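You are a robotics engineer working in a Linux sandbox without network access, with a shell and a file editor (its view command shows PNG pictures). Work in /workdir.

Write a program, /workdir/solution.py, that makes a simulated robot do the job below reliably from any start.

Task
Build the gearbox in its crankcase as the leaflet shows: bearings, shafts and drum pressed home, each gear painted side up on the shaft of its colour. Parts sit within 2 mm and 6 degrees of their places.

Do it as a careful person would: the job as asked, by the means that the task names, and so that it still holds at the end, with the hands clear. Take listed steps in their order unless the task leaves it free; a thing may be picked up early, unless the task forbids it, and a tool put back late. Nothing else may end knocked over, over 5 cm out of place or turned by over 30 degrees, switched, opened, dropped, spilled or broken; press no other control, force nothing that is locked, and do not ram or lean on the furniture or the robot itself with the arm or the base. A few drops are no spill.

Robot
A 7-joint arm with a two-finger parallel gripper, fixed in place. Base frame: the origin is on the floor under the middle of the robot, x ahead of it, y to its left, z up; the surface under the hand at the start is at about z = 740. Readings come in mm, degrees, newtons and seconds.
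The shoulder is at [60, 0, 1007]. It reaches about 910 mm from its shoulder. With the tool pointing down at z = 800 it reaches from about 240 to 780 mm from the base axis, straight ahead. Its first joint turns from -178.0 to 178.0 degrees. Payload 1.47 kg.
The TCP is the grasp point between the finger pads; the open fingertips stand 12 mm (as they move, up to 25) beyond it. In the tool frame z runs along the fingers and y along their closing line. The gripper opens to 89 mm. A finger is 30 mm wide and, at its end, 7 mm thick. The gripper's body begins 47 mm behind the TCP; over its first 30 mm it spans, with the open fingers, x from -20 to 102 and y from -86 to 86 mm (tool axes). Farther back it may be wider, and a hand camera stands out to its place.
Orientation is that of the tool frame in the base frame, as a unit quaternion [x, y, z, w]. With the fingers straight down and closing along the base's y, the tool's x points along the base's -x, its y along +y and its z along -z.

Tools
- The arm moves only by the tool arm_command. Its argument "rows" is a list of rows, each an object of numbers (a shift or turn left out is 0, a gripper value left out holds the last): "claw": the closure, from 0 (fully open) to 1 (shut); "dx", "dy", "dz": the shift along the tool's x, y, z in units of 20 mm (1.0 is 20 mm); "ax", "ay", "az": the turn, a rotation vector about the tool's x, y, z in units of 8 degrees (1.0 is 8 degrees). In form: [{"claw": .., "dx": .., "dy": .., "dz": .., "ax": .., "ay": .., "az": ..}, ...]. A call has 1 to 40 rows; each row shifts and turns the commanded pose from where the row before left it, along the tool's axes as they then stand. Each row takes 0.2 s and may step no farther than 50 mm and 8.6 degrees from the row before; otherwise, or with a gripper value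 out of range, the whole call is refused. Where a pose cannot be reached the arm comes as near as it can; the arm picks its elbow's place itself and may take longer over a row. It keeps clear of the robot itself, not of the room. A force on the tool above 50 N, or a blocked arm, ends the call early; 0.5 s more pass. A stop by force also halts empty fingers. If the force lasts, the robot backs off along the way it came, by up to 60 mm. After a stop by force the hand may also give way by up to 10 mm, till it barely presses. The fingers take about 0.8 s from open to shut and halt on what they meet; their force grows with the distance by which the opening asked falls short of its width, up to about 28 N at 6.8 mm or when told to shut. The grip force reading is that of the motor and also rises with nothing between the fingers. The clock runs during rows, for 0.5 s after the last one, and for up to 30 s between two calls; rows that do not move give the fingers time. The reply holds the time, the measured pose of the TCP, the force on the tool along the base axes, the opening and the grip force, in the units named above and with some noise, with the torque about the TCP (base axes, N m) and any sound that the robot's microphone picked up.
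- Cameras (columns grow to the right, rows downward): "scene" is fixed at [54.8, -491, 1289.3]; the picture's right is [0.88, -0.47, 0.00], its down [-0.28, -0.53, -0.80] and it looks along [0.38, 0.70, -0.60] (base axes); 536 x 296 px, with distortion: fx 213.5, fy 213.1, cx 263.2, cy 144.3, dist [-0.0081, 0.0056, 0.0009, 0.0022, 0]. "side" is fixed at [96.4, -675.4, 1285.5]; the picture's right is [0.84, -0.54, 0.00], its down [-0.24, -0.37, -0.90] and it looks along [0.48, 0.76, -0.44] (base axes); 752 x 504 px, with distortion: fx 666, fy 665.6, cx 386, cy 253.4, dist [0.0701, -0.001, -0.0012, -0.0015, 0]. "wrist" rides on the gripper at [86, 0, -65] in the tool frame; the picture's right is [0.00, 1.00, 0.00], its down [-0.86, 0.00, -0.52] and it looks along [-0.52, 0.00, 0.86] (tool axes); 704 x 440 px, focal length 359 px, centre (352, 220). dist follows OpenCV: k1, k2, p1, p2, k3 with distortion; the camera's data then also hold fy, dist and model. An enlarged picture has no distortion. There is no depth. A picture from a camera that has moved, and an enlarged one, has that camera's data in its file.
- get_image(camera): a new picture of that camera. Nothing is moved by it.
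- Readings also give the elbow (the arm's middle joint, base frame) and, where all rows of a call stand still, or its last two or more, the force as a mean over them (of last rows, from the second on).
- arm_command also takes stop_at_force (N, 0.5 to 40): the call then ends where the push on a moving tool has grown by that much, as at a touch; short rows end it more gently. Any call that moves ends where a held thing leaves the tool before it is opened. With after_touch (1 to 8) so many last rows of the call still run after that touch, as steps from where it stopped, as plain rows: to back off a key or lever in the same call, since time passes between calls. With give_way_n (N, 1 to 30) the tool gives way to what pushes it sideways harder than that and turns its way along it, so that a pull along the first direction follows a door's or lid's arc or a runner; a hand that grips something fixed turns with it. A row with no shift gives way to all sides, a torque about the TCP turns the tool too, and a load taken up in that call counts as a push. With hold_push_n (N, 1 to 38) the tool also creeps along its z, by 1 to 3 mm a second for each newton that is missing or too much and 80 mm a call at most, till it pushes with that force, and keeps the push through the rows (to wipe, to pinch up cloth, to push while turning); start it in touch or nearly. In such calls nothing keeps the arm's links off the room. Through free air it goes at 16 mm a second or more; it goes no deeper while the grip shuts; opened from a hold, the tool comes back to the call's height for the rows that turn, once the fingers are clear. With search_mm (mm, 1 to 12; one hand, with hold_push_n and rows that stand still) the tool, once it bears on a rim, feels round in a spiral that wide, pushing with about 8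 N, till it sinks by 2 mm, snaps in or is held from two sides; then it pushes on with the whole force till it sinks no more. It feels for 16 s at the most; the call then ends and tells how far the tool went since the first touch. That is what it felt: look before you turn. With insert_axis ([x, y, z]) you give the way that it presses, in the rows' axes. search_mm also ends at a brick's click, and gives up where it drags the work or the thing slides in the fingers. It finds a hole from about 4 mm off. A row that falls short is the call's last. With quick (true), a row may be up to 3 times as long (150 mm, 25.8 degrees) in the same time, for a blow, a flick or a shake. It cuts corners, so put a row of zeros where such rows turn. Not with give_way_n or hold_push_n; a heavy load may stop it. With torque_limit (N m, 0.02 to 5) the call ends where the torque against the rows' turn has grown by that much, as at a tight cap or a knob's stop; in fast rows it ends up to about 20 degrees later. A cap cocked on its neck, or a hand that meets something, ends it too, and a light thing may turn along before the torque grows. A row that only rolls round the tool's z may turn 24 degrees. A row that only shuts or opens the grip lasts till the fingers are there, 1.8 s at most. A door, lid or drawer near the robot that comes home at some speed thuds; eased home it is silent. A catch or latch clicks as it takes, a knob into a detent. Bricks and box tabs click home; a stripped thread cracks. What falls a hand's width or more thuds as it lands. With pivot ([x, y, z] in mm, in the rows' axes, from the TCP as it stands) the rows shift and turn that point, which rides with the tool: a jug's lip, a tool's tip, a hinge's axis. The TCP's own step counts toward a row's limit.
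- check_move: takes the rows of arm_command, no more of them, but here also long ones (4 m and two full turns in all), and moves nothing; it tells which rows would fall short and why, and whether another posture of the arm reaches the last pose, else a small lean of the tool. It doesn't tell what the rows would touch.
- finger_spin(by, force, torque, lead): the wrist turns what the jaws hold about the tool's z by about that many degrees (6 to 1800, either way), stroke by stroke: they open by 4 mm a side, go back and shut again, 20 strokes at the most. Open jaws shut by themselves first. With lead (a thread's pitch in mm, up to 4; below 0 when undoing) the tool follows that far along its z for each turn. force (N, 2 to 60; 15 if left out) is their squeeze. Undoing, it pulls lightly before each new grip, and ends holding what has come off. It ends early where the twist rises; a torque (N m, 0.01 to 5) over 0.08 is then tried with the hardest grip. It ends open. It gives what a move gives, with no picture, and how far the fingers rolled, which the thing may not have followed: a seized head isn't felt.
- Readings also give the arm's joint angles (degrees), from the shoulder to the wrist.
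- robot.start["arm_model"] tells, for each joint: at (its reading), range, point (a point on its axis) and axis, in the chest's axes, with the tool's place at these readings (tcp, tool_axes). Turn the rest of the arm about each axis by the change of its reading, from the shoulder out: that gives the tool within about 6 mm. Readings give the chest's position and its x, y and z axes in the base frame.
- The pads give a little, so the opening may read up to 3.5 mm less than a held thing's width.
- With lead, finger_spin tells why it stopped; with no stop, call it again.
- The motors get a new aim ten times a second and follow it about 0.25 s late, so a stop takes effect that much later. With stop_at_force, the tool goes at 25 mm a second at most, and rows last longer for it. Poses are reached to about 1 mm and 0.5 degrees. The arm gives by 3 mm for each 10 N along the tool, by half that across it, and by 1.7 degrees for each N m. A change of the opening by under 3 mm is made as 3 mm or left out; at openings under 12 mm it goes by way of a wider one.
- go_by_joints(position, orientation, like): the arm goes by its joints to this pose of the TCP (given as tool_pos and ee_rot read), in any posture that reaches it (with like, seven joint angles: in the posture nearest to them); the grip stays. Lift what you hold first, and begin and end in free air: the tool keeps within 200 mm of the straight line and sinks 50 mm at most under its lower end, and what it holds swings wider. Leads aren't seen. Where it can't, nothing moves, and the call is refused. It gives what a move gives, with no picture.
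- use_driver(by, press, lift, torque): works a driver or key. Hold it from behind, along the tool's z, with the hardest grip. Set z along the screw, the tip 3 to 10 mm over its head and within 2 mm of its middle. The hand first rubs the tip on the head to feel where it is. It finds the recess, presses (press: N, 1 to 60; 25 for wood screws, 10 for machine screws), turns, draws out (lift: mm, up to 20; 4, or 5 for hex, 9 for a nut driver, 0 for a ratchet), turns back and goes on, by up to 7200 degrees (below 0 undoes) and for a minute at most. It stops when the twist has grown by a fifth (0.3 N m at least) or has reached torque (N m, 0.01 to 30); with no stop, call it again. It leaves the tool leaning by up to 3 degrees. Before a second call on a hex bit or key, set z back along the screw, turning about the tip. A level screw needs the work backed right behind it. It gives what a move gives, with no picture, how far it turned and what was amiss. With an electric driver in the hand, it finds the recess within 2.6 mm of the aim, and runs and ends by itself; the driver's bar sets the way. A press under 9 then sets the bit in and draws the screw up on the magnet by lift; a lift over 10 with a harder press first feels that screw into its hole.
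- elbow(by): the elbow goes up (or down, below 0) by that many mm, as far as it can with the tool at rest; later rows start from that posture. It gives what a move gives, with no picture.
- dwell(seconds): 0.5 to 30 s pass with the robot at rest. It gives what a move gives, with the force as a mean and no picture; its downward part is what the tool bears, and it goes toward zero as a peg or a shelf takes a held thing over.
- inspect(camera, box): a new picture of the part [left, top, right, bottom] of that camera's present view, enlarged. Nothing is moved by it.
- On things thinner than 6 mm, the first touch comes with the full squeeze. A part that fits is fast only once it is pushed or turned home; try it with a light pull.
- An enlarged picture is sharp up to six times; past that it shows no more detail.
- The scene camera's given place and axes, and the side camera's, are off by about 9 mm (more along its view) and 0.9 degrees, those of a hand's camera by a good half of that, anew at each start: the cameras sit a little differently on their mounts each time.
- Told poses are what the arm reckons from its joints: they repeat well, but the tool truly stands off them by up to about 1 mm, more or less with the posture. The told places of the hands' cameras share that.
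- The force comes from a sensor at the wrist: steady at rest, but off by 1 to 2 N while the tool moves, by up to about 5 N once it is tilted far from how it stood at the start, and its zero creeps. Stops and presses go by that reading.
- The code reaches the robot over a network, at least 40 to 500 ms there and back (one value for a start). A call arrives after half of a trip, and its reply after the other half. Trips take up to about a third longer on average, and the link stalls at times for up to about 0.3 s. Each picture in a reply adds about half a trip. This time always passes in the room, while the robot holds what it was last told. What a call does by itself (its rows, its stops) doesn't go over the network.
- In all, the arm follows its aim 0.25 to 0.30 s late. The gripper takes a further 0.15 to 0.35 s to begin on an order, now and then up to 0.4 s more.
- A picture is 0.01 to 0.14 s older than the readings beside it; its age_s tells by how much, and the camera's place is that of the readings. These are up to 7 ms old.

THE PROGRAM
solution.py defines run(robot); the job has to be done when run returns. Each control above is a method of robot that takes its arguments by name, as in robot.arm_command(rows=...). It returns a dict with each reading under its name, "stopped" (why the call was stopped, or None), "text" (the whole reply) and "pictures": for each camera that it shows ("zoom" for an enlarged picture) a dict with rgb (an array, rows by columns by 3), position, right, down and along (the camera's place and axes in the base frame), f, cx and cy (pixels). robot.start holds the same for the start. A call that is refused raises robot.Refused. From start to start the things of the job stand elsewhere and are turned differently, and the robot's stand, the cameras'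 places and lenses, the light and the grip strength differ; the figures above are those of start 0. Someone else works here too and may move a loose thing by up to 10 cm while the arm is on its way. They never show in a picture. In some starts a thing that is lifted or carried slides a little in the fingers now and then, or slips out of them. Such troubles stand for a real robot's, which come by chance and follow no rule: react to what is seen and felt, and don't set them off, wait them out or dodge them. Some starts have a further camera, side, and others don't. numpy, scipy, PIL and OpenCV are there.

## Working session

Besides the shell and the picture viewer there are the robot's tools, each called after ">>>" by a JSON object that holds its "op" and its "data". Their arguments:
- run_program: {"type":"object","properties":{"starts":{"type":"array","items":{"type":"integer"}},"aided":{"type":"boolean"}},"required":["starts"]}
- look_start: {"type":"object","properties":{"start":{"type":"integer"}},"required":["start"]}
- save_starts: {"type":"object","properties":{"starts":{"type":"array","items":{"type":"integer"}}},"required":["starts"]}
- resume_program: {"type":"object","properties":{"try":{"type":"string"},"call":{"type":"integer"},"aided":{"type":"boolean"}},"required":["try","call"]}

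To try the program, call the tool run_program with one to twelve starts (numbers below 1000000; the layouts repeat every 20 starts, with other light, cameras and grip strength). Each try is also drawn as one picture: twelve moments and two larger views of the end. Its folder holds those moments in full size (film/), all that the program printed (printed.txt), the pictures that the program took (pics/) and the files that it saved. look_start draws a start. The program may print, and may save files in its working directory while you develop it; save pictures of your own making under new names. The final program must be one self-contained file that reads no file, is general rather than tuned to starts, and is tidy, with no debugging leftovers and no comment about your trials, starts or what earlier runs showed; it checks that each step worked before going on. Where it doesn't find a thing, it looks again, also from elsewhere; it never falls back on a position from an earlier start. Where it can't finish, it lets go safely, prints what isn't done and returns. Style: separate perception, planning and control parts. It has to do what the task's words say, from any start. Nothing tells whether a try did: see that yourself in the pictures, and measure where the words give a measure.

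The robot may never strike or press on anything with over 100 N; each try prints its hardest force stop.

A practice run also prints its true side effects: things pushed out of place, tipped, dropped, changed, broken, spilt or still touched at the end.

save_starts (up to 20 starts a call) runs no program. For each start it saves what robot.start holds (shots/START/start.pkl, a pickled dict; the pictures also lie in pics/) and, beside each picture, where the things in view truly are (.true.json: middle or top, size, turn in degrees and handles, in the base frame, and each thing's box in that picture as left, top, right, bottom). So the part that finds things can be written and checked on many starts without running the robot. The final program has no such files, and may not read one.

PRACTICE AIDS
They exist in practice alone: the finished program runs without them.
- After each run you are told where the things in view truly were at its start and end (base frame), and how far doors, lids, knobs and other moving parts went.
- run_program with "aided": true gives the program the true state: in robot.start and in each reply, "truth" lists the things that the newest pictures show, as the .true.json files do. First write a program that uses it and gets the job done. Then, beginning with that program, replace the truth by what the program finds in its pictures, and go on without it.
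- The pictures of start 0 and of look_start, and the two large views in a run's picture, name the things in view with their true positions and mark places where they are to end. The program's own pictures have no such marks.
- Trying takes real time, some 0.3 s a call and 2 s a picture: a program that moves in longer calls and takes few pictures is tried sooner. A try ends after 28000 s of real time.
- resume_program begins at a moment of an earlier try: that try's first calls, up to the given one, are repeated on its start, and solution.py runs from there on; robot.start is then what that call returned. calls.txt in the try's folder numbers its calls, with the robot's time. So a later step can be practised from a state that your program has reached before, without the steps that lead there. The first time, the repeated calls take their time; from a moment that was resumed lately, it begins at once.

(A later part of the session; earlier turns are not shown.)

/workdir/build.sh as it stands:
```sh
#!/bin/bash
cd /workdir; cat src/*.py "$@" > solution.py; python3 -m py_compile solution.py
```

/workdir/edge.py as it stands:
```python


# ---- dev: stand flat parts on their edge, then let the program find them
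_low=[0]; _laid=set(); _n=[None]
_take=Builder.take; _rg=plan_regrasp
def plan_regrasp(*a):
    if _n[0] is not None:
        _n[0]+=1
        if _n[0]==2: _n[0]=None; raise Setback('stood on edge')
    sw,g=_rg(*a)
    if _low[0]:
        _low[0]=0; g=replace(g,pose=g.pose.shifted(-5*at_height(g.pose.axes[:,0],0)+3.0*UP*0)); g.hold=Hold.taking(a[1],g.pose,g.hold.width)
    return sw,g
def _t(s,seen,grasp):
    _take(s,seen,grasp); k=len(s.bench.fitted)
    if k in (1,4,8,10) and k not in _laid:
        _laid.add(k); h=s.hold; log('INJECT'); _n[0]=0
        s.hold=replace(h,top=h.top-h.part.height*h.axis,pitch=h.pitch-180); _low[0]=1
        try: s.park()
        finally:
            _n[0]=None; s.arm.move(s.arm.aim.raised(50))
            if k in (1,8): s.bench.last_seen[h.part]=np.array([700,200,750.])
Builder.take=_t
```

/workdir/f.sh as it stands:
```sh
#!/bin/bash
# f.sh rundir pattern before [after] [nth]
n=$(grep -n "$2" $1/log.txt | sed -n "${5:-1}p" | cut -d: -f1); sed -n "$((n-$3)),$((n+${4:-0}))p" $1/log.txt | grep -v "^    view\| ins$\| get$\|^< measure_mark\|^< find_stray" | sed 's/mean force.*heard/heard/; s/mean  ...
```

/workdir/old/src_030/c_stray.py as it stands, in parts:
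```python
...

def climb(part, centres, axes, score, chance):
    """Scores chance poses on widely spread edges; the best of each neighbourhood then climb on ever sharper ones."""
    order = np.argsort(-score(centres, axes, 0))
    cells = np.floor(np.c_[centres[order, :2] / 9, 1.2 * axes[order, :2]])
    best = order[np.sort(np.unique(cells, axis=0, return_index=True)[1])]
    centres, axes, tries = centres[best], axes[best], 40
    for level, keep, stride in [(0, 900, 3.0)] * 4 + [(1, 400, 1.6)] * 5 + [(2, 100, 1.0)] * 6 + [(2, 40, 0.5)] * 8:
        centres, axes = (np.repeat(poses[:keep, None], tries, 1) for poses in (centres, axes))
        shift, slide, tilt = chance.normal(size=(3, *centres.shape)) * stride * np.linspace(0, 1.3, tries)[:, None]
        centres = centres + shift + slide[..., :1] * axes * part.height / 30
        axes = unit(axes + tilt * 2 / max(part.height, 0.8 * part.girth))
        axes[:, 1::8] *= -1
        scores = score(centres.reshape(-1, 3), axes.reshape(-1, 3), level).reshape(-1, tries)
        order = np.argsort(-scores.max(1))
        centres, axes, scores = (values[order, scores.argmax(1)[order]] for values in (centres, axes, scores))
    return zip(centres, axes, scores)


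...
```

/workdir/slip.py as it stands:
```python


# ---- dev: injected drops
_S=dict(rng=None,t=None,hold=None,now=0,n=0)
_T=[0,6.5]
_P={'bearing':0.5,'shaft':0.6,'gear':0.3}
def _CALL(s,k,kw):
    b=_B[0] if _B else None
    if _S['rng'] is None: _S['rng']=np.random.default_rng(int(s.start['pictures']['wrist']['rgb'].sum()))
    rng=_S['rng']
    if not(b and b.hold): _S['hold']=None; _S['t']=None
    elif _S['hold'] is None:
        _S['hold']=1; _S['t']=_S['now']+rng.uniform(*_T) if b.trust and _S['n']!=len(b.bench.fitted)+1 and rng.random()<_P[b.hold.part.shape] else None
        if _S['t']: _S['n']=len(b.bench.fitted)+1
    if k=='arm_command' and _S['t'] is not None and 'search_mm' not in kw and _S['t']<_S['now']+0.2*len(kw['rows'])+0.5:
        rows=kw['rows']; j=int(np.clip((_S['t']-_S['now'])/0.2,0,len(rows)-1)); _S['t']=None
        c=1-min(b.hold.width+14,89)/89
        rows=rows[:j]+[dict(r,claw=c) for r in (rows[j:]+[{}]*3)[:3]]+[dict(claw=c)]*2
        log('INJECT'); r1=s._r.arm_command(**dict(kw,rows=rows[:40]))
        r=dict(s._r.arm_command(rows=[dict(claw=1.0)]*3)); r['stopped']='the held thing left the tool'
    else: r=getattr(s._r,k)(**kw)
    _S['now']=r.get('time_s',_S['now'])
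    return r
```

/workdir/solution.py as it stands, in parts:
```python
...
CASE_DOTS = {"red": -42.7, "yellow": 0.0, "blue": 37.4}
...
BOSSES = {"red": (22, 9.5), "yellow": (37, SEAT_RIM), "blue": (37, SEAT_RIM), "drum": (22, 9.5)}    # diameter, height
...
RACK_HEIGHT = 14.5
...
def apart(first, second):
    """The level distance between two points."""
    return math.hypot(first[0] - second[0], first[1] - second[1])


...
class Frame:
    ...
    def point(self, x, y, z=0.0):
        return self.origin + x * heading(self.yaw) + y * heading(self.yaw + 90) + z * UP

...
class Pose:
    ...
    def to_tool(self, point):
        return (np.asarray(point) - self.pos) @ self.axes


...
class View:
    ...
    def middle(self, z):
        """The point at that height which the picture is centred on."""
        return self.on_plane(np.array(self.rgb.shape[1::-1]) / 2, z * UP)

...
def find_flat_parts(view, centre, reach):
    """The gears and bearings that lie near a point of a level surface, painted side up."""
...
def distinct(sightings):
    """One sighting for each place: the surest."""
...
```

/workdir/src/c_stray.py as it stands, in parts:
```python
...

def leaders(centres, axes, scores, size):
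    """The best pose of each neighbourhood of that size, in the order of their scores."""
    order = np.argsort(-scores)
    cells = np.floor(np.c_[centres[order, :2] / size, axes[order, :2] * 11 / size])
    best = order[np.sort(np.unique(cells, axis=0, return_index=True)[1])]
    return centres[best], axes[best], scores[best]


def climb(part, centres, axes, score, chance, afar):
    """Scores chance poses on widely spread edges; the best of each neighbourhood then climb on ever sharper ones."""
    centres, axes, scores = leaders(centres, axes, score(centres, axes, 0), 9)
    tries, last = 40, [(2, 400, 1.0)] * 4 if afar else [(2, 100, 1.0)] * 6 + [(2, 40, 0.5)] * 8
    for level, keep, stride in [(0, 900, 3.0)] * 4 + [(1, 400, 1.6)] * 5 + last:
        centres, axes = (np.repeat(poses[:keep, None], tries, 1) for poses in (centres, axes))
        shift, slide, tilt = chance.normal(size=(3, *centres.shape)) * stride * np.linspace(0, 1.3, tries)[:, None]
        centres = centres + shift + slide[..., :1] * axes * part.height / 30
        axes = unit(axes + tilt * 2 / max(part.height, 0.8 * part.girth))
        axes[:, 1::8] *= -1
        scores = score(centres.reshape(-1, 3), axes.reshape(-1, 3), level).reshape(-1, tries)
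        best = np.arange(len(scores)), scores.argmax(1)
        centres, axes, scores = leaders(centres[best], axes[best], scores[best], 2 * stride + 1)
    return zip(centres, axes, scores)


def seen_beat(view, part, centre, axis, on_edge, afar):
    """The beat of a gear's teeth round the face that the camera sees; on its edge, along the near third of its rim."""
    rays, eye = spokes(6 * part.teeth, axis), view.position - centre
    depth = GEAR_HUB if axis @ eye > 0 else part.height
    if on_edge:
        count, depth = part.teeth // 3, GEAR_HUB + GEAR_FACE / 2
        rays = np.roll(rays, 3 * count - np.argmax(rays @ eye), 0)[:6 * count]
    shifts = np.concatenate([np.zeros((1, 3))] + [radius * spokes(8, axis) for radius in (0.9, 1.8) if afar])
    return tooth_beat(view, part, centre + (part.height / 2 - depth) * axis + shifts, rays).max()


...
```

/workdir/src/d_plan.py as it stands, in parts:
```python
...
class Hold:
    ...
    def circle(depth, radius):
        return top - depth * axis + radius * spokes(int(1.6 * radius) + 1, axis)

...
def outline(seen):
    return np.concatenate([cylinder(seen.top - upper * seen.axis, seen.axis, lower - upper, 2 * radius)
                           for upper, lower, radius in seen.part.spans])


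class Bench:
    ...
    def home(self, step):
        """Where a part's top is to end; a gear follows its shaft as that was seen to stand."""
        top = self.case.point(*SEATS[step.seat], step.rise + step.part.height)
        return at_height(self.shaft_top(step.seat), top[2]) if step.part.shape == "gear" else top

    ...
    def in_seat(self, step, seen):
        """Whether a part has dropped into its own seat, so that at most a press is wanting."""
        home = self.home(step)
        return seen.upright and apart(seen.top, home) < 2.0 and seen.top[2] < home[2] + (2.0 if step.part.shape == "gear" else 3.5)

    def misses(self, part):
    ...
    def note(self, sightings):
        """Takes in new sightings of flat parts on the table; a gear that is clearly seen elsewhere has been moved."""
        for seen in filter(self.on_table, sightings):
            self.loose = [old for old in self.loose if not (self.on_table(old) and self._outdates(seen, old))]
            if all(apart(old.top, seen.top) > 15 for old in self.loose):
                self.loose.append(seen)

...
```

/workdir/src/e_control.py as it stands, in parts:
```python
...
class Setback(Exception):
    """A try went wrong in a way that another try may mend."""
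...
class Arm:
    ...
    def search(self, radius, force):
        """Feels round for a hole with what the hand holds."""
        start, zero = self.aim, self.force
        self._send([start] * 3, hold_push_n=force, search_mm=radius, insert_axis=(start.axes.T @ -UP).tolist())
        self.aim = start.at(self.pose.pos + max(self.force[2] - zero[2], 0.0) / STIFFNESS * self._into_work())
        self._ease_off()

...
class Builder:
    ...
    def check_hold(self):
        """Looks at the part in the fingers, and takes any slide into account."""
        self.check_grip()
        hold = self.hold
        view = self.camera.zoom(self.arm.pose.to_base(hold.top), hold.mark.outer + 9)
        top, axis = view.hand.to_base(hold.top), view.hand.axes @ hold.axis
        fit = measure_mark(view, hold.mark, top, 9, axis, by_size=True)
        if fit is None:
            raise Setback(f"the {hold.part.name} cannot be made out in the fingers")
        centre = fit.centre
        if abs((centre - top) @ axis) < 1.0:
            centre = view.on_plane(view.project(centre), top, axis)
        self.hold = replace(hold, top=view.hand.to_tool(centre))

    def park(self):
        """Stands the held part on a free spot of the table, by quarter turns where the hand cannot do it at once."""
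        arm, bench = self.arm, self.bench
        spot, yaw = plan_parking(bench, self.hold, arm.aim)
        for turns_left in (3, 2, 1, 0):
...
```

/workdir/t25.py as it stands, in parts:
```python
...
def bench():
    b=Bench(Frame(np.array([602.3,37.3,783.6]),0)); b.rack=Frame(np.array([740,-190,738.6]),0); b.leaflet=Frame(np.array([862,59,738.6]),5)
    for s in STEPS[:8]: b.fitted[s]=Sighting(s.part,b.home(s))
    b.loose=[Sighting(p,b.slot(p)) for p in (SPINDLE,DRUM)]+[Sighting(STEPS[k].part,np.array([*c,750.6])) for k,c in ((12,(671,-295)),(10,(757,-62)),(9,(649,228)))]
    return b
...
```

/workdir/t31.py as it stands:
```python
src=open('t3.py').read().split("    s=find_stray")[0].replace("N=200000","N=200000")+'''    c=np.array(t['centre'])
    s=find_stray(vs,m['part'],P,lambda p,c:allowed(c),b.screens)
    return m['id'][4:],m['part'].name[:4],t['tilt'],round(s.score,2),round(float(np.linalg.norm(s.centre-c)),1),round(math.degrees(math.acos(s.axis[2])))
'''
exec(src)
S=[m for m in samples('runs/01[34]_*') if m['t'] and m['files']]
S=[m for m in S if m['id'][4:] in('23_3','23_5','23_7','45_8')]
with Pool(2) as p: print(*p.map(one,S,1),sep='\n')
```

```bash
cd /workdir && python3 - <<'E'
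s=open('src/c_stray.py').read(); o=open('old/src_030/c_stray.py').read()
c=o[o.index('def climb('):o.index('def seen_beat')]
c=c.replace("score, chance):","score, chance, afar):")
c=c.replace('''    """Scores chance poses on widely spread edges; the best of each neighbourhood then climb on ever sharper ones."""
''','''    """Scores chance poses on widely spread edges; the best of each neighbourhood then climb on ever sharper ones.

    From afar a rough pose will do, and more of them are kept.
    """
''')
c=c.replace('''    for level, keep, stride in [(0, 900, 3.0)] * 4 + [(1, 400, 1.6)] * 5 + [(2, 100, 1.0)] * 6 + [(2, 40, 0.5)] * 8:
''','''    last = [(2, 400, 1.0)] * 4 if afar else [(2, 100, 1.0)] * 6 + [(2, 40, 0.5)] * 8
    for level, keep, stride in [(0, 900, 3.0)] * 4 + [(1, 400, 1.6)] * 5 + last:
''')
s=s[:s.index('def leaders(')]+c+s[s.index('def seen_beat'):]
open('src/c_stray.py','w').write(s)
E
python3 t31.py; python3 t29.py
```

```text
('45_8', 'kick', 0, 0.69, 2.2, 0)
('23_3', 'yell', 167, 0.64, 1.5, 167)
('23_5', 'blue', 169, 0.65, 0.7, 171)
('23_7', 'blue', 0, 0.86, 1.3, 4)
_start152 blue gear w true 0.87 false 0.40 [288. 119. 774.] [ 0.8 -0.  -0.6] 75s
_start152 blue gear w true 0.87 false 0.40 [854. 137. 749.] [0.8 0.  0.7] 75s
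_start152 blue gear w true 0.87 false 0.43 [275. 224. 749.] [ 0.7  0.  -0.7] 76s
_start152 yellow gear true 0.51 false 0.41 [277. 115. 755.] [ 0.7 -0.  -0.7] 76s
_start152 yellow gear true 0.53 false 0.39 [852. 173. 747.] [0.8 0.1 0.7] 66s
_start152 yellow gear true 0.51 false 0.43 [287. 240. 761.] [ 0.7 -0.  -0.7] 67s
_start151 yellow gear true 0.65 false 0.41 [289.  46. 771.] [ 0.7  0.  -0.7] 66s
_start152 bearing true 0.59 false 0.52 [861. 137. 798.] [-0.6  0.8  0. ] 44s
_start152 bearing true 0.76 false 0.51 [846. 156. 755.] [0.8 0.  0.7] 42s
_start145 bearing true 0.68 false 0.48 [634.  32. 798.] [ 0.4  0.9 -0.1] 46s
_start145 bearing true 0.74 false 0.51 [272. -84. 758.] [-0.8  0.   0.6] 42s
_start147 yellow gear true 0.78 false 0.48 [598. -49. 795.] [ 0.9 -0.3 -0.1] 68s
_start147 yellow gear true 0.78 false 0.51 [271. 100. 794.] [ 0.7 -0.  -0.7] 73s
_start147 yellow gear true 0.76 false 0.45 [782. 216. 801.] [-0.6  0.8  0. ] 41s
```

```bash
cd /workdir && ./build.sh dev.py edge.py
```

```text
(no output)
```

>>> {"op": "run_program", "data": {"starts": [151,152]}}

```text
start 151: the program ran to its end; ended at 1433 s after 588 calls; force stops 0; side effects: none; picture: runs/034_start151/film.png
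truly, at the start (base frame, mm): biggest yellow-ringed gear middle [792.0, 234.0, 746.0], turned -126.0 degrees; big yellow-ringed gear middle [542.0, 213.0, 746.0], turned -114.0 degrees; small yellow-ringed gear middle [626.0, 260.0, 746.0], turned -96.0 degrees; smallest yellow-ringed gear middle [530.0, 314.0, 746.0], turned -107.0 degrees; small blue-ringed gear middle [597.0, -201.0, 746.0], turned -102.0 degrees; medium blue-ringed gear middle [699.0, 289.0, 746.0], turned -75.0 degrees; big blue-ringed gear middle [644.0, -136.0, 746.0], turned -78.0 degrees; red-ringed gear middle [614.0, -260.0, 746.0], turned -84.0 degrees; gearbox bearing middle [517.0, -62.0, 745.0], turned -120.0 degrees; gearbox bearing middle [463.0, -136.0, 745.0], turned -103.0 degrees; mainshaft middle [740.0, -140.0, 793.0], turned -90.0 degrees; countershaft middle [740.0, -190.0, 787.0], turned -90.0 degrees; kick-start spindle middle [740.0, -240.0, 778.0], turned -90.0 degrees; shift drum middle [740.0, -295.0, 782.0], turned -90.0 degrees
truly, at the end (base frame, mm): biggest yellow-ringed gear middle [635.0, 37.0, 803.0], turned -95.0 degrees; big yellow-ringed gear middle [635.0, 38.0, 815.0], turned -114.0 degrees; small yellow-ringed gear middle [635.0, 38.0, 827.0], turned -96.0 degrees; smallest yellow-ringed gear middle [635.0, 38.0, 839.0], turned -107.0 degrees; small blue-ringed gear middle [635.0, 75.0, 815.0], turned -55.0 degrees; medium blue-ringed gear middle [635.0, 75.0, 827.0], turned -75.0 degrees; big blue-ringed gear middle [635.0, 75.0, 839.0], turned -90.0 degrees; red-ringed gear middle [635.0, -5.0, 803.0], turned -84.0 degrees; gearbox bearing middle [635.0, 38.0, 790.0], turned -173.0 degrees; gearbox bearing middle [635.0, 75.0, 790.0], turned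 -105.0 degrees; mainshaft middle [635.0, 75.0, 834.0], turned -90.0 degrees; countershaft middle [635.0, 38.0, 828.0], turned -113.0 degrees; kick-start spindle middle [635.0, -5.0, 819.0], turned -150.0 degrees; shift drum middle [643.0, 121.0, 823.0], turned -133.0 degrees
Trying again: stood on edge.
Trying again: a move ended early (stopped in row 9: the held thing left the tool).
Trying again: a move ended early (stopped in row 6: the held thing left the tool).
Trying again: stood on edge.
Trying again: stood on edge.
The gearbox is built.

start 152: the program ran to its end; ended at 1718 s after 703 calls; force stops 0; side effects: none; picture: runs/034_start152/film.png
truly, at the start (base frame, mm): biggest yellow-ringed gear middle [775.0, 318.0, 746.0], turned -63.0 degrees; big yellow-ringed gear middle [479.0, 102.0, 746.0], turned -67.0 degrees; small yellow-ringed gear middle [714.0, 224.0, 746.0], turned -121.0 degrees; smallest yellow-ringed gear middle [612.0, 406.0, 746.0], turned -85.0 degrees; small blue-ringed gear middle [585.0, -243.0, 746.0], turned -87.0 degrees; medium blue-ringed gear middle [649.0, 228.0, 746.0], turned -96.0 degrees; big blue-ringed gear middle [757.0, -63.0, 746.0], turned -112.0 degrees; red-ringed gear middle [671.0, -296.0, 746.0], turned -102.0 degrees; gearbox bearing middle [627.0, -133.0, 745.0], turned -78.0 degrees; gearbox bearing middle [473.0, -135.0, 745.0], turned -68.0 degrees; mainshaft middle [740.0, -140.0, 793.0], turned -90.0 degrees; countershaft middle [740.0, -190.0, 787.0], turned -90.0 degrees; kick-start spindle middle [740.0, -240.0, 778.0], turned -90.0 degrees; shift drum middle [740.0, -295.0, 782.0], turned -90.0 degrees
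truly, at the end (base frame, mm): biggest yellow-ringed gear middle [635.0, 38.0, 803.0], turned 23.0 degrees; big yellow-ringed gear middle [635.0, 37.0, 815.0], turned -68.0 degrees; small yellow-ringed gear middle [635.0, 37.0, 827.0], turned -151.0 degrees; smallest yellow-ringed gear middle [635.0, 38.0, 839.0], turned -84.0 degrees; small blue-ringed gear middle [635.0, 75.0, 815.0], turned -77.0 degrees; medium blue-ringed gear middle [635.0, 75.0, 827.0], turned -98.0 degrees; big blue-ringed gear middle [635.0, 75.0, 839.0], turned -116.0 degrees; red-ringed gear middle [635.0, -5.0, 803.0], turned -55.0 degrees; gearbox bearing middle [635.0, 75.0, 790.0], turned -76.0 degrees; gearbox bearing middle [635.0, 37.0, 790.0], turned -87.0 degrees; mainshaft middle [635.0, 75.0, 834.0], turned -66.0 degrees; countershaft middle [635.0, 37.0, 828.0], turned -138.0 degrees; kick-start spindle middle [635.0, -6.0, 819.0], turned -138.0 degrees; shift drum middle [643.0, 121.0, 823.0], turned -126.0 degrees
Trying again: stood on edge.
Trying again: the countershaft did not come up in the fingers.
Trying again: the yellow gear with 37 teeth did not come up in the fingers.
Trying again: the blue gear with 18 teeth left the fingers.
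Trying again: the blue gear with 26 teeth did not come up in the fingers.
Trying again: the kick-start spindle did not come up in the fingers.
The gearbox is built.
```

```bash
cd /workdir && ./sum.sh runs/034_* | cut -c1-420; W=190 ./f.sh runs/034_start152 "countershaft did not come up" 8 0;  W=190 ./f.sh runs/034_start152 "spindle did not come up" 7 0
```

```text
== runs/034_start151
   bearing>yellow  INJ PARK p-147.0 !stood on edge HUNT X[785,229,755] 0.53 ax[0.2,0.2,0.96] TS X[416,-47,755] 0.82 ax[0.19,0.98,-0.01] TS X[416,-47,754] 0.85 ax[-0.19,-0.98,-0.01] TS X[416,-47,755] 0.85 ax[-0.19,-0.98,0.01] RESCUE p-89.3 PARK p-57.0 snap@19.5
   countershaft>yellow  p-2.0 !a move ended early (stopped in row 9: held thing l HUNT X[696,-92,783] 0.72 snap@16.0
   yellow37>yellow  p16.0 INJ PARK !a move ended early (stopped in row 6: held thing l HUNT X[739,219,745] 0.85 p2.0 search[-0.4,0.5,0.0]
   blue18>blue  INJ PARK p-147.0 !stood on edge HUNT X[699,285,756] 0.49 ax[-0.25,-0.13,0.96] TS X[444,-79,752] 0.76 ax[0.2,0.98,-0.03] RESCUE p-91.5 PARK p-57.0 search[-0.4,-0.7,-40.7]
   blue26>blue  INJ PARK p-147.0 !stood on edge HUNT X[431,-77,759] 0.78 ax[0.23,0.97,0.01] RESCUE p89.3 PARK p29.5
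   steps 14 searches 2 resets 7 J 128 reach 0
== runs/034_start152
   bearing>yellow  INJ PARK p-147.0 !stood on edge HUNT X[774,309,752] 0.52 ax[-0.01,0.2,0.98] TS X[431,-76,755] 0.81 ax[-0.18,-0.98,-0.0] TS X[430,-76,756] 0.84 ax[0.19,0.98,0.0] TS X[431,-77,755] 0.80 ax[-0.21,-0.98,-0.02] RESCUE p89.8 PARK p29.5 snap@30.4
   countershaft>yellow  !countershaft did not come up in  HUNT X[740,-190,786] 0.64 TS X[587,-239,755] 0.40 ax[0.03,0.19,0.98] TS X[639,85,816] 0.46 ax[0.15,0.08,0.99] TS X[624,68,810] 0.47 ax[-0.1,-0.09,0.99] p-2.0 search[-1.3,-3.7,-8.7] snap@16.4
   yellow37>yellow  p20.0 INJ PARK !yellow  did not come up in  HUNT X[512,382,743] 0.84 search[-0.9,0.4,0.0]
   blue18>blue  INJ PARK p-147.0 !blue  left  HUNT X[490,-325,742] 0.80 ax[0.18,0.0,-0.98] RESCUE p-169.4 PARK p-147.0 p-57.0 search[-0.8,-1.1,-40.7]
   blue26>blue  INJ PARK !blue  did not come up in  HUNT X[443,-23,744] 0.83 ax[0.04,0.15,0.99] RESCUE p-9.1 PARK
   kick-start spindle>red  !kick-start spindle did not come up in  HUNT X[740,-240,775] 0.65 TS X[739,-240,775] 0.64 p-4.0 snap@22.8
   steps 14 searches 8 resets 7 J 98 reach 0
< look_closely Fit([740.42,-190.81,829] M0.00/5.24 1.00)
> grip  S(countershaft [740.4,-190.8,786.2] 1.00) G(P[739.8,-190.2,834.8][132,-2,0] o23 c20.9) 28.00 2
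  #231 562  n5 P[740.6,-189.8,863.4][132.1,-2,-0.1] F [0,-0.5,0.4] w 22.40 J1/56  
  #232 564 stop_a=6 n8 P[740.6,-190.1,834.5][132.1,-2,-0.1] F [0.2,-0.2,0.7] w 22.40 J1/57 
  #233 566  n4 P[740.6,-190.2,834.6][132.1,-2,-0.1] F [-0.2,-0.4,0.5] w 12.90 J1/57  
  #234 569 stop_a=15 n7 P[740.2,-190,861.3][132.1,-1.8,-0.1] F [-0.1,-0.1,0.3] w 0.00 J1/56 r 7: the held thing left the tool
  #235 570  n4 P[740.4,-190,861.8][132.1,-2,-0.1] F [0,-0.3,0.6] w 22.80 J1/56  
< grip RAISED Setback('the countershaft did not come up in the fingers')

< look_closely Fit([740.74,-241.06,811.2] M0.00/4.74 1.00)
> grip  S(kick-start spindle [740.7,-241.1,777.3] 1.00) G(P[739.3,-240,812.5][144,-4,0] o22 c11) 33.00 2
  #606 1490  n5 P[739,-240,845.5][143.9,-4.1,-0.1] F [-0.4,0.4,0.2] w 21.80 J0/58  
  #607 1492 stop_a=6 n9 P[738.7,-239.8,811.8][143.9,-4.1,-0.1] F [-0.5,0.4,0.6] w 21.80 J0/60 
  #608 1494  n4 P[738.7,-239.8,811.9][143.9,-4.1,-0.1] F [-0.2,0.3,0.7] w 11.60 J0/60  
  #609 1496 stop_a=15 n7 P[739.4,-240.2,839][143.9,-4.2,0] F [-0.4,0.3,0] w 0.00 J0/58 r 7: the held thing left the tool
  #610 1498  n4 P[739.4,-240.2,839.1][143.9,-4.1,-0.1] F [-0.5,0.2,0] w 22.10 J0/58  
< grip RAISED Setback('the kick-start spindle did not come up in the fingers')
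```

```bash
cd /workdir && cp -r src old/src_034 && ./build.sh dev.py slip.py && echo ok
```

```text
ok
```

>>> {"op": "run_program", "data": {"starts": [153,154,155,157]}}

```text
start 153: the program ran to its end; ended at 1408 s after 536 calls; force stops 0; side effects: none; picture: runs/035_start153/film.png
truly, at the start (base frame, mm): biggest yellow-ringed gear middle [677.0, 318.0, 746.0], turned -101.0 degrees; big yellow-ringed gear middle [484.0, 225.0, 746.0], turned -111.0 degrees; small yellow-ringed gear middle [691.0, 226.0, 746.0], turned -107.0 degrees; smallest yellow-ringed gear middle [644.0, 405.0, 746.0], turned -105.0 degrees; small blue-ringed gear middle [610.0, -237.0, 746.0], turned -62.0 degrees; medium blue-ringed gear middle [573.0, 209.0, 746.0], turned -107.0 degrees; big blue-ringed gear middle [662.0, -104.0, 746.0], turned -64.0 degrees; red-ringed gear middle [675.0, -311.0, 746.0], turned -81.0 degrees; gearbox bearing middle [584.0, -139.0, 745.0], turned -98.0 degrees; gearbox bearing middle [535.0, -208.0, 745.0], turned -73.0 degrees; mainshaft middle [740.0, -140.0, 793.0], turned -90.0 degrees; countershaft middle [740.0, -190.0, 787.0], turned -90.0 degrees; kick-start spindle middle [740.0, -240.0, 778.0], turned -90.0 degrees; shift drum middle [740.0, -295.0, 782.0], turned -90.0 degrees
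truly, at the end (base frame, mm): biggest yellow-ringed gear middle [635.0, 38.0, 803.0], turned -106.0 degrees; big yellow-ringed gear middle [635.0, 37.0, 815.0], turned -111.0 degrees; small yellow-ringed gear middle [635.0, 37.0, 827.0], turned -59.0 degrees; smallest yellow-ringed gear middle [635.0, 38.0, 839.0], turned -107.0 degrees; small blue-ringed gear middle [635.0, 75.0, 815.0], turned -62.0 degrees; medium blue-ringed gear middle [635.0, 75.0, 827.0], turned -107.0 degrees; big blue-ringed gear middle [635.0, 75.0, 839.0], turned -64.0 degrees; red-ringed gear middle [635.0, -5.0, 803.0], turned -39.0 degrees; gearbox bearing middle [635.0, 37.0, 790.0], turned -99.0 degrees; gearbox bearing middle [635.0, 75.0, 790.0], turned -74.0 degrees; mainshaft middle [635.0, 75.0, 834.0], turned 28.0 degrees; countershaft middle [635.0, 38.0, 828.0], turned -145.0 degrees; kick-start spindle middle [635.0, -5.0, 819.0], turned -162.0 degrees; shift drum middle [643.0, 121.0, 823.0], turned -128.0 degrees
Trying again: a move ended early (the held thing left the tool).
Trying again: the mainshaft did not come up in the fingers.
Trying again: a move ended early (the held thing left the tool).
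Trying again: a move ended early (the held thing left the tool).
Trying again: a move ended early (the held thing left the tool).
Trying again: a move ended early (the held thing left the tool).
The gearbox is built.

start 154: the program ran to its end; ended at 1296 s after 539 calls; force stops 0; side effects: none; picture: runs/035_start154/film.png
truly, at the start (base frame, mm): biggest yellow-ringed gear middle [687.0, 376.0, 746.0], turned -80.0 degrees; big yellow-ringed gear middle [546.0, 205.0, 746.0], turned -88.0 degrees; small yellow-ringed gear middle [631.0, 240.0, 746.0], turned -113.0 degrees; smallest yellow-ringed gear middle [528.0, 283.0, 746.0], turned -77.0 degrees; small blue-ringed gear middle [541.0, -122.0, 746.0], turned -80.0 degrees; medium blue-ringed gear middle [596.0, 318.0, 746.0], turned -74.0 degrees; big blue-ringed gear middle [536.0, -50.0, 746.0], turned -82.0 degrees; red-ringed gear middle [562.0, -308.0, 746.0], turned -83.0 degrees; gearbox bearing middle [714.0, -30.0, 745.0], turned -89.0 degrees; gearbox bearing middle [505.0, -199.0, 745.0], turned -53.0 degrees; mainshaft middle [740.0, -140.0, 793.0], turned -90.0 degrees; countershaft middle [740.0, -190.0, 787.0], turned -90.0 degrees; kick-start spindle middle [740.0, -240.0, 778.0], turned -90.0 degrees; shift drum middle [740.0, -295.0, 782.0], turned -90.0 degrees
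truly, at the end (base frame, mm): biggest yellow-ringed gear middle [635.0, 38.0, 803.0], turned -75.0 degrees; big yellow-ringed gear middle [635.0, 37.0, 815.0], turned -95.0 degrees; small yellow-ringed gear middle [635.0, 37.0, 827.0], turned -85.0 degrees; smallest yellow-ringed gear middle [635.0, 38.0, 839.0], turned -76.0 degrees; small blue-ringed gear middle [635.0, 75.0, 815.0], turned -77.0 degrees; medium blue-ringed gear middle [635.0, 75.0, 827.0], turned -83.0 degrees; big blue-ringed gear middle [635.0, 75.0, 839.0], turned -51.0 degrees; red-ringed gear middle [635.0, -5.0, 803.0], turned -83.0 degrees; gearbox bearing middle [635.0, 37.0, 790.0], turned -149.0 degrees; gearbox bearing middle [635.0, 75.0, 790.0], turned -52.0 degrees; mainshaft middle [635.0, 75.0, 834.0], turned -90.0 degrees; countershaft middle [635.0, 37.0, 828.0], turned -119.0 degrees; kick-start spindle middle [635.0, -6.0, 819.0], turned 70.0 degrees; shift drum middle [643.0, 121.0, 823.0], turned -133.0 degrees
Trying again: a move ended early (the held thing left the tool).
Trying again: a move ended early (stopped in row 3: the held thing left the tool).
Trying again: a move ended early (the held thing left the tool).
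Trying again: a move ended early (stopped in row 12: the held thing left the tool).
Trying again: a move ended early (stopped in row 3: the held thing left the tool).
Trying again: the blue gear with 18 teeth did not come up in the fingers.
Trying again: a move ended early (the held thing left the tool).
Trying again: a move ended early (the held thing left the tool).
Trying again: the kick-start spindle did not come up in the fingers.
Trying again: the kick-start spindle did not come up in the fingers.
The gearbox is built.

start 155: the program ran to its end; ended at 1022 s after 478 calls; force stops 0; side effects: none; picture: runs/035_start155/film.png
truly, at the start (base frame, mm): biggest yellow-ringed gear middle [715.0, 366.0, 746.0], turned -94.0 degrees; big yellow-ringed gear middle [465.0, 144.0, 746.0], turned -91.0 degrees; small yellow-ringed gear middle [657.0, 235.0, 746.0], turned -118.0 degrees; smallest yellow-ringed gear middle [509.0, 379.0, 746.0], turned -96.0 degrees; small blue-ringed gear middle [667.0, -197.0, 746.0], turned -84.0 degrees; medium blue-ringed gear middle [489.0, 203.0, 746.0], turned -75.0 degrees; big blue-ringed gear middle [643.0, -116.0, 746.0], turned -65.0 degrees; red-ringed gear middle [653.0, -317.0, 746.0], turned -77.0 degrees; gearbox bearing middle [535.0, -98.0, 745.0], turned -116.0 degrees; gearbox bearing middle [562.0, -200.0, 745.0], turned -88.0 degrees; mainshaft middle [740.0, -140.0, 793.0], turned -90.0 degrees; countershaft middle [740.0, -190.0, 787.0], turned -90.0 degrees; kick-start spindle middle [740.0, -240.0, 778.0], turned -90.0 degrees; shift drum middle [740.0, -295.0, 782.0], turned -90.0 degrees
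truly, at the end (base frame, mm): biggest yellow-ringed gear middle [635.0, 37.0, 803.0], turned -50.0 degrees; big yellow-ringed gear middle [635.0, 37.0, 815.0], turned -90.0 degrees; small yellow-ringed gear middle [635.0, 37.0, 827.0], turned 81.0 degrees; smallest yellow-ringed gear middle [635.0, 37.0, 839.0], turned -104.0 degrees; small blue-ringed gear middle [635.0, 75.0, 815.0], turned -83.0 degrees; medium blue-ringed gear middle [635.0, 75.0, 827.0], turned -75.0 degrees; big blue-ringed gear middle [635.0, 75.0, 839.0], turned -65.0 degrees; red-ringed gear middle [635.0, -5.0, 803.0], turned -58.0 degrees; gearbox bearing middle [635.0, 37.0, 790.0], turned -116.0 degrees; gearbox bearing middle [635.0, 75.0, 790.0], turned -87.0 degrees; mainshaft middle [635.0, 75.0, 834.0], turned 151.0 degrees; countershaft middle [635.0, 37.0, 828.0], turned -140.0 degrees; kick-start spindle middle [635.0, -6.0, 819.0], turned -177.0 degrees; shift drum middle [643.0, 121.0, 823.0], turned -133.0 degrees; leaflet middle [890.0, 29.0, 873.0], turned -82.0 degrees
Trying again: a move ended early (the held thing left the tool).
Trying again: a move ended early (the held thing left the tool).
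Trying again: a move ended early (the held thing left the tool).
Trying again: a move ended early (the held thing left the tool).
Trying again: a move ended early (the held thing left the tool).
Trying again: a move fell short.
The gearbox is built.

start 157: the program ran to its end; ended at 857 s after 364 calls; force stops 0; side effects: none; picture: runs/035_start157/film.png
truly, at the start (base frame, mm): biggest yellow-ringed gear middle [663.0, 311.0, 746.0], turned -112.0 degrees; big yellow-ringed gear middle [522.0, 136.0, 746.0], turned -81.0 degrees; small yellow-ringed gear middle [780.0, 133.0, 746.0], turned -101.0 degrees; smallest yellow-ringed gear middle [550.0, 257.0, 746.0], turned -56.0 degrees; small blue-ringed gear middle [635.0, -198.0, 746.0], turned -97.0 degrees; medium blue-ringed gear middle [733.0, 198.0, 746.0], turned -56.0 degrees; big blue-ringed gear middle [668.0, -142.0, 746.0], turned -68.0 degrees; red-ringed gear middle [640.0, -247.0, 746.0], turned -83.0 degrees; gearbox bearing middle [566.0, -87.0, 745.0], turned -103.0 degrees; gearbox bearing middle [570.0, -166.0, 745.0], turned -79.0 degrees; mainshaft middle [740.0, -140.0, 793.0], turned -90.0 degrees; countershaft middle [740.0, -190.0, 787.0], turned -90.0 degrees; kick-start spindle middle [740.0, -240.0, 778.0], turned -90.0 degrees; shift drum middle [740.0, -295.0, 782.0], turned -90.0 degrees
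truly, at the end (base frame, mm): biggest yellow-ringed gear middle [635.0, 37.0, 803.0], turned -111.0 degrees; big yellow-ringed gear middle [635.0, 37.0, 815.0], turned -130.0 degrees; small yellow-ringed gear middle [635.0, 37.0, 827.0], turned -173.0 degrees; smallest yellow-ringed gear middle [635.0, 37.0, 839.0], turned -56.0 degrees; small blue-ringed gear middle [635.0, 75.0, 815.0], turned -89.0 degrees; medium blue-ringed gear middle [635.0, 75.0, 827.0], turned -54.0 degrees; big blue-ringed gear middle [635.0, 75.0, 839.0], turned -70.0 degrees; red-ringed gear middle [635.0, -5.0, 803.0], turned -82.0 degrees; gearbox bearing middle [635.0, 37.0, 790.0], turned -105.0 degrees; gearbox bearing middle [635.0, 75.0, 790.0], turned -76.0 degrees; mainshaft middle [635.0, 75.0, 834.0], turned -90.0 degrees; countershaft middle [635.0, 37.0, 828.0], turned -132.0 degrees; kick-start spindle middle [635.0, -6.0, 819.0], turned 18.0 degrees; shift drum middle [643.0, 121.0, 823.0], turned -125.0 degrees
Trying again: a move ended early (the held thing left the tool).
Trying again: the countershaft cannot be made out in the fingers.
Trying again: a move ended early (the held thing left the tool).
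Trying again: a move ended early (the held thing left the tool).
The gearbox is built.
```

```bash
cd /workdir && W=230 ./f.sh runs/035_start155 "fell short" 5 9; tail -4 runs/035_start155/log.txt | cut -c1-160; grep -m1 "^< take_stock" runs/035_start155/log.txt | cut -c1-110; grep -h -o '"name": "leaflet"[^}]*' shots/15/pics/*.true.json | head -2 | cut -c1-200
```

```text
< check_hold None H([23.48,0.05,-7.55] p-4 q0)
  #401 886  n5 P[634.7,4.8,868.1][89.3,-4.9,-0.3] F [-6.1,-13.4,13.6] w 11.90 J24/28  
  #402 887  n3 P[634.7,4.8,868.1][89.4,-5,-0.3] F [-6,-13.4,13.6] w 11.90 J24/28  
  #403 889  n5 P[634.8,8.9,865.7][89.5,-4.3,-0.4] F [-8.6,-23,22.4] w 11.60 J23/28  
< hover_over RAISED Setback('a move fell short')
< fit_shaft RAISED Setback('a move fell short')
> recover 
  #404 890  n4 P[634.9,9,865.8][89.4,-4.3,-0.3] F [-8.3,-23,22.4] w 11.60 J23/28  
  #405 892 stop_a=25 n7 P[634.3,9,866.1][89.2,-4,-0.2] F [0.5,-1.3,0.2] w 11.60 J23/28 r 7: TOUCH
> park 
  #406 896  n17 P[480.3,1.9,1021][89.6,0.1,0.4] F [-0.1,0.4,-0.7] w 11.90 J27/-12  
  #407 897  n3 P[480.3,1.9,1020.9][89.6,0.1,0.4] F [-0.2,0.3,-0.7] w 11.90 J27/-12  
  #408 899  n5 P[479.9,-0.1,1020][90.2,-0.2,0] F [-0.1,0.5,-0.7] w 11.90 J27/-12  
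  #409 900 go_  P[480,0.3,1020.4][90.1,-0.1,-0.2] F [0,0.6,-0.8] w 11.90 J0/-11 

< see_home [642.72,121.09,860.3]
> withdraw 
  #472 1018 arm  n5 P[641.5,124.5,1020.2][90.1,-10.1,0.0] F [-0.1,0.2,-0.4] w 24.10 J4/26 
  #473 1022 arm  n13 P[479.9,-0.3,1019.8][90.2,0.1,-0.1] F [0.0,0.3,-0.3] w 88.70 J7/-11  mean force: [-0.31, 0.14, -0.36]
< take_stock F([739.9,-190.09,739.5] 0.31) F([793.99,19.69,739.5] 8.00) [S(mainshaft [739.6,-140.1,792.6] 1.00
```

```bash
cd /workdir && W=170 ./f.sh runs/035_start155 "fell short" 24 -5; ./f.sh runs/035_start155 "fell short" -10 36 | grep -v "^  #" | cut -c1-150
```

```text
  #394 873  n21 P[634,-2.7,873.6][90.3,-4.1,-0.1] F [0,0.4,-0.7] w 11.60 J22/27  
> check_hold 
< check_hold None H([2.29,-0.05,1.57] p-4 q0)
INJECT
  #396 878  n5 P[634,-2.5,868.8][89.9,-4.1,0] F [0,0.5,-0.1] w 11.90 J23/27 the held thing left the tool 
< hover_over RAISED Setback('a move ended early (the held thing left the tool)')
< fit_shaft RAISED Setback('a move ended early (the held thing left the tool)')
> recover 
  #397 880  n4 P[634,-2.5,868.8][89.9,-4.1,0] F [0.1,0.4,-0.3] w 11.90 J23/27  
  #398 882 stop_a=25 n7 P[633.5,-2.8,895.9][89.9,-4,-0.1] F [0.2,0.5,-0.9] w 11.90 J24/25 
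> fit_shaft  kick-start spindle>red 90.03
> hover_over  kick-start spindle>red 90.03 16
  #399 884  n10 P[634,-2.3,874.1][89.9,-4.1,0] F [0.1,0.4,-0.7] w 11.90 J23/27  
> check_hold 

./f.sh: line 3: n--10: arithmetic syntax error in expression (error token is "10")
```

```bash
cd /workdir && python3 - <<'E'
import glob,re,numpy as np
out=[]
for d in sorted(glob.glob('runs/0[12]*')+glob.glob('runs/03*')):
    try: L=open(d+'/log.txt').read().split('\n')
    except: continue
    h0=None; inj=False
    for l in L:
        if l.startswith('> carry_out'): part=l.split(None,2)[2]
        if l.startswith('INJECT'): inj=True
        m=re.match(r'< grip None H\(\[(.*?)\]',l)
        if m: h0=np.array(eval(m[1])); inj=False
        m=re.match(r'< check_hold None H\(\[(.*?)\]',l)
        if m and h0 is not None:
            h=np.array(eval(m[1])); out.append((round(float(np.linalg.norm(h-h0)),1),d[5:].replace('start',''),part[:9],(h-h0).round().tolist(),'inj'*inj)); h0=h
print(len(out)); [print(*o) for o in sorted(out)[::-1][:14]]
E
```

```text
656
23.1 035_155 kick-star [21.0, 0.0, -9.0] inj
8.0 015_100 countersh [7.0, -0.0, 4.0] inj
4.9 019_132 mainshaft [-1.0, 0.0, 5.0] 
3.0 017_124 red20>red [-3.0, 0.0, 2.0] 
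2.5 017_125 shift dru [-1.0, 0.0, 2.0] 
2.1 017_128 mainshaft [-0.0, 0.0, 2.0] 
2.0 020_64 mainshaft [0.0, 0.0, 2.0] 
1.7 028_152 shift dru [-1.0, -0.0, 1.0] 
1.7 020_71 blue26>bl [0.0, -0.0, 2.0] 
1.5 027_146 kick-star [-2.0, 0.0, -0.0] 
1.5 020_70 yellow37> [1.0, -0.0, -0.0] 
1.4 019_130 yellow24> [1.0, 0.0, -0.0] 
1.4 017_126 yellow37> [1.0, 0.0, -1.0] 
1.4 017_126 shift dru [1.0, 0.0, -1.0] inj
```

```bash
cd /workdir && python3 - <<'E'
s=open('src/e_control.py').read()
s=s.replace('''        self.hold = replace(hold, top=view.hand.to_tool(centre))

''','''        self.hold = replace(hold, top=view.hand.to_tool(centre))
        if np.linalg.norm(centre - top) > 10:
            self.trust = 0
            raise Setback(f"the {hold.part.name} has shifted too far in the fingers")

''')
open('src/e_control.py','w').write(s)
E
./build.sh && python3 - <<'E'
import ast,re,collections
s=open('/workdir/solution.py').read(); t=ast.parse(s)
words=collections.Counter(re.findall(r'[A-Za-z_]\w*',s))
names=set()
for n in ast.walk(t):
    if isinstance(n,(ast.FunctionDef,ast.ClassDef)): names.add(n.name)
    if isinstance(n,ast.Name) and isinstance(n.ctx,ast.Store): names.add(n.id)
    if isinstance(n,ast.Attribute) and isinstance(n.ctx,ast.Store): names.add(n.attr)
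    if isinstance(n,ast.alias): names.add(n.asname or n.name)
print('unused',[n for n in names if words[n]<2 and not n.startswith('__')])
L=s.split('\n'); print(len(L),'lines; longest',sorted(map(len,L))[-5:])
print([l.strip()[:90] for l in L if re.search(r'(?i)\b(trial|debug|todo|truth|pickle|open\(|runs?/|earlier run|start \d)',l)])
E
python3 -m pyflakes solution.py 2>&1 | head -5; tail -22 solution.py; sed -n '/^def climb/,/^def settled/p' solution.py
```

```text
unused ['run']
1844 lines; longest [130, 131, 132, 134, 140]
['trial, point = view.remounted(mount(x)), points[names.index(name)]', 'errors.extend((trial.project(point) - pixel) * trial.depth(point) / trial.f)']
python3.13: No module named pyflakes
                if self.hold:
                    self.park()
                return self.go(REST, FULL_OPENING)
            except self.setbacks:
                self.recover()
        return print("The hand could not be taken clear.")

    def build(self):
        try:
            self.survey()
            for step in STEPS:
                self.carry_out(step)
            print("The gearbox is built.")
        except Exception as reason:     # whatever ends the job, the hand still has to let go and get clear
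            left = [step.part.name for step in STEPS if not self.bench or step not in self.bench.fitted]
            print(f"Stopped: {reason}. Not fitted: {', '.join(left)}.")
        if self.bench:
            self.withdraw()


def run(robot):
    Builder(robot).build()
def climb(part, centres, axes, score, chance, afar):
    """Scores chance poses on widely spread edges; the best of each neighbourhood then climb on ever sharper ones.

    From afar a rough pose will do, and more of them are kept.
    """
    order = np.argsort(-score(centres, axes, 0))
    cells = np.floor(np.c_[centres[order, :2] / 9, 1.2 * axes[order, :2]])
    best = order[np.sort(np.unique(cells, axis=0, return_index=True)[1])]
    centres, axes, tries = centres[best], axes[best], 40
    last = [(2, 400, 1.0)] * 4 if afar else [(2, 100, 1.0)] * 6 + [(2, 40, 0.5)] * 8
    for level, keep, stride in [(0, 900, 3.0)] * 4 + [(1, 400, 1.6)] * 5 + last:
        centres, axes = (np.repeat(poses[:keep, None], tries, 1) for poses in (centres, axes))
        shift, slide, tilt = chance.normal(size=(3, *centres.shape)) * stride * np.linspace(0, 1.3, tries)[:, None]
        centres = centres + shift + slide[..., :1] * axes * part.height / 30
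        axes = unit(axes + tilt * 2 / max(part.height, 0.8 * part.girth))
        axes[:, 1::8] *= -1
        scores = score(centres.reshape(-1, 3), axes.reshape(-1, 3), level).reshape(-1, tries)
        order = np.argsort(-scores.max(1))
        centres, axes, scores = (values[order, scores.argmax(1)[order]] for values in (centres, axes, scores))
    return zip(centres, axes, scores)


def seen_beat(view, part, centre, axis, on_edge, afar):
    """The beat of a gear's teeth round the face that the camera sees; on its edge, along the near third of its rim."""
    rays, eye = spokes(6 * part.teeth, axis), view.position - centre
    depth = GEAR_HUB if axis @ eye > 0 else part.height
    if on_edge:
        count, depth = part.teeth // 3, GEAR_HUB + GEAR_FACE / 2
        rays = np.roll(rays, 3 * count - np.argmax(rays @ eye), 0)[:6 * count]
    shifts = np.concatenate([np.zeros((1, 3))] + [radius * spokes(8, axis) for radius in (0.9, 1.8) if afar])
    return tooth_beat(view, part, centre + (part.height / 2 - depth) * axis + shifts, rays).max()


def find_in_attitude(edges, part, attitude, places, possible, afar):
    """Sightings of a part in one attitude over the places, each scored by the best of the views."""
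    chance, on_edge = np.random.default_rng(0), attitude is ON_EDGE
    faces = lines_of(part, False, on_edge, afar), lines_of(part, part.shape == "gear", on_edge, afar)
    votes = 2 if afar or on_edge else 3
    laid_flat = -on_edge * (part.girth - part.height) / 2 * UP

    def support(edge, centres, axes, level):
        behind = (part.shape != "shaft") & (np.sum(axes * (edge.view.position - centres), 1) < 0)
        shares = np.zeros(len(centres))
        for lines, sign, chosen in zip(faces, (1, -1), (np.flatnonzero(~behind), np.flatnonzero(behind))):
            for first in range(0, len(chosen), 4000):
                batch = chosen[first:first + 4000]
                shares[batch] = edge.support(lines, centres[batch], sign * axes[batch], level)
        return shares

    def score(centres, axes, level):
        shares = np.sort([support(edge, centres, axes, level) for edge in edges], 0)[-votes:].mean(0)
        return shares * np.interp(axes[:, 2], attitude.ups, attitude.weights) * possible(part, centres + laid_flat)

    for centre, axis, share in climb(part, *resting_poses(part, attitude, places, chance), score, chance, afar):
        if part.shape == "gear":
            beats = sorted(seen_beat(edge.view, part, centre, axis, on_edge, afar) for edge in edges)
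            share = (share + min(2 * np.mean(beats[-votes:]), 1.0)) / 2
        yield Sighting(part, centre + part.height / 2 * axis, float(share), axis)


def find_stray(views, part, places, possible, screens, afar=False):
    """The pose of a part that lies anyhow over one of the places, as the best of the views bear it out.

    possible(part, centres) tells where the part can be at all, and screens(every) what may hide it. From afar, or on its
    edge, it shows well in only two views; as a known part could then pass for it, every one of them is screened off.
    """
    found = []
    for attitude in ATTITUDES[part.shape]:
        edges = [EdgeMap(view, part.mark.colour, screens(every=afar or attitude is ON_EDGE)) for view in views]
        found += find_in_attitude(edges, part, attitude, places, possible, afar)
    return max(found, key=lambda seen: seen.score)


def settled(finds):
```

```bash
cd /workdir && sed -i 's/\btrial\b/mounted/g' src/*.py && awk 'length>128{print FILENAME":"FNR": "$0}' src/*.py
```

```text
src/d_plan.py:119:     return np.concatenate(side + [circle(depth, radius) for depth in (0, length) for radius in np.arange(0, diameter / 2 - 3, 6)])
src/d_plan.py:157:         return seen.upright and apart(seen.top, home) < 2.0 and seen.top[2] < home[2] + (2.0 if step.part.shape == "gear" else 3.5)
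src/d_plan.py:230:         known = self.loose + list(self.fitted.values()) if every else [seen for seen in self.loose if seen.part.shape == "shaft"]
src/d_plan.py:239:             clouds += [cylinder(self.case.point(*SEATS[seat], height), UP, height, width) for seat, (width, height) in BOSSES.items()]
src/d_plan.py:241:             clouds += [walls([self.rack.point(share * x, y) for x, y in RACK_OUTLINE], self.table + RACK_HEIGHT) for share in (1, 0.6, 0.2)]
src/d_plan.py:423:     poses = [pose for pitch in (-8, 8, 20) for more in (0, 40) for pose in look_poses(bench, target, eye, distance + more, pitch)]
src/e_control.py:226:         bench.note(reversed(distinct([seen for view in views for seen in find_flat_parts(view, view.middle(bench.table), 330)])))
src/e_control.py:231:         fits = {colour: measure_mark(view, Mark(colour, 0, DOT_RADIUS), case.point(0, y), reach) for colour, y in CASE_DOTS.items()}
```

```bash
cd /workdir && python3 - <<'E'
def sub(f,pairs):
    s=open(f).read()
    for a,b in pairs:
        assert s.count(a)==1,a; s=s.replace(a,b)
    open(f,'w').write(s)
sub('src/d_plan.py',[
('''    return np.concatenate(side + [circle(depth, radius) for depth in (0, length) for radius in np.arange(0, diameter / 2 - 3, 6)])
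''','''    ends = [circle(depth, radius) for depth in (0, length) for radius in np.arange(0, diameter / 2 - 3, 6)]
    return np.concatenate(side + ends)
'''),
('''        home = self.home(step)
        return seen.upright and apart(seen.top, home) < 2.0 and seen.top[2] < home[2] + (2.0 if step.part.shape == "gear" else 3.5)
''','''        home, proud = self.home(step), 2.0 if step.part.shape == "gear" else 3.5
        return seen.upright and apart(seen.top, home) < 2.0 and seen.top[2] < home[2] + proud
'''),
('''        known = self.loose + list(self.fitted.values()) if every else [seen for seen in self.loose if seen.part.shape == "shaft"]
        return [outline(seen) for seen in known]
''','''        shafts = [seen for seen in self.loose if seen.part.shape == "shaft"]
        return [outline(seen) for seen in (self.loose + list(self.fitted.values()) if every else shafts)]
'''),
('''UP, height, width) for seat, (width, height) in BOSSES.items()]''','''UP, height, width)
                       for seat, (width, height) in BOSSES.items()]'''),
('''self.table + RACK_HEIGHT) for share in (1, 0.6, 0.2)]''','''self.table + RACK_HEIGHT)
                       for share in (1, 0.6, 0.2)]'''),
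('''for more in (0, 40) for pose in look_poses''','''for more in (0, 40)
             for pose in look_poses'''),
])
sub('src/e_control.py',[
('''        bench.note(reversed(distinct([seen for view in views for seen in find_flat_parts(view, view.middle(bench.table), 330)])))
''','''        sightings = [seen for view in views for seen in find_flat_parts(view, view.middle(bench.table), 330)]
        bench.note(reversed(distinct(sightings)))
'''),
('''case.point(0, y), reach) for colour, y in CASE_DOTS.items()}''','''case.point(0, y), reach)
                for colour, y in CASE_DOTS.items()}'''),
])
E
./build.sh && python3 -c "import solution" && grep -c "dev harness" solution.py; cp -r src old/src_036; cp solution.py old/solution_036.py; md5sum solution.py
```

```text
0
d70c1eba177970b0bdf35b5810694e49  solution.py
```

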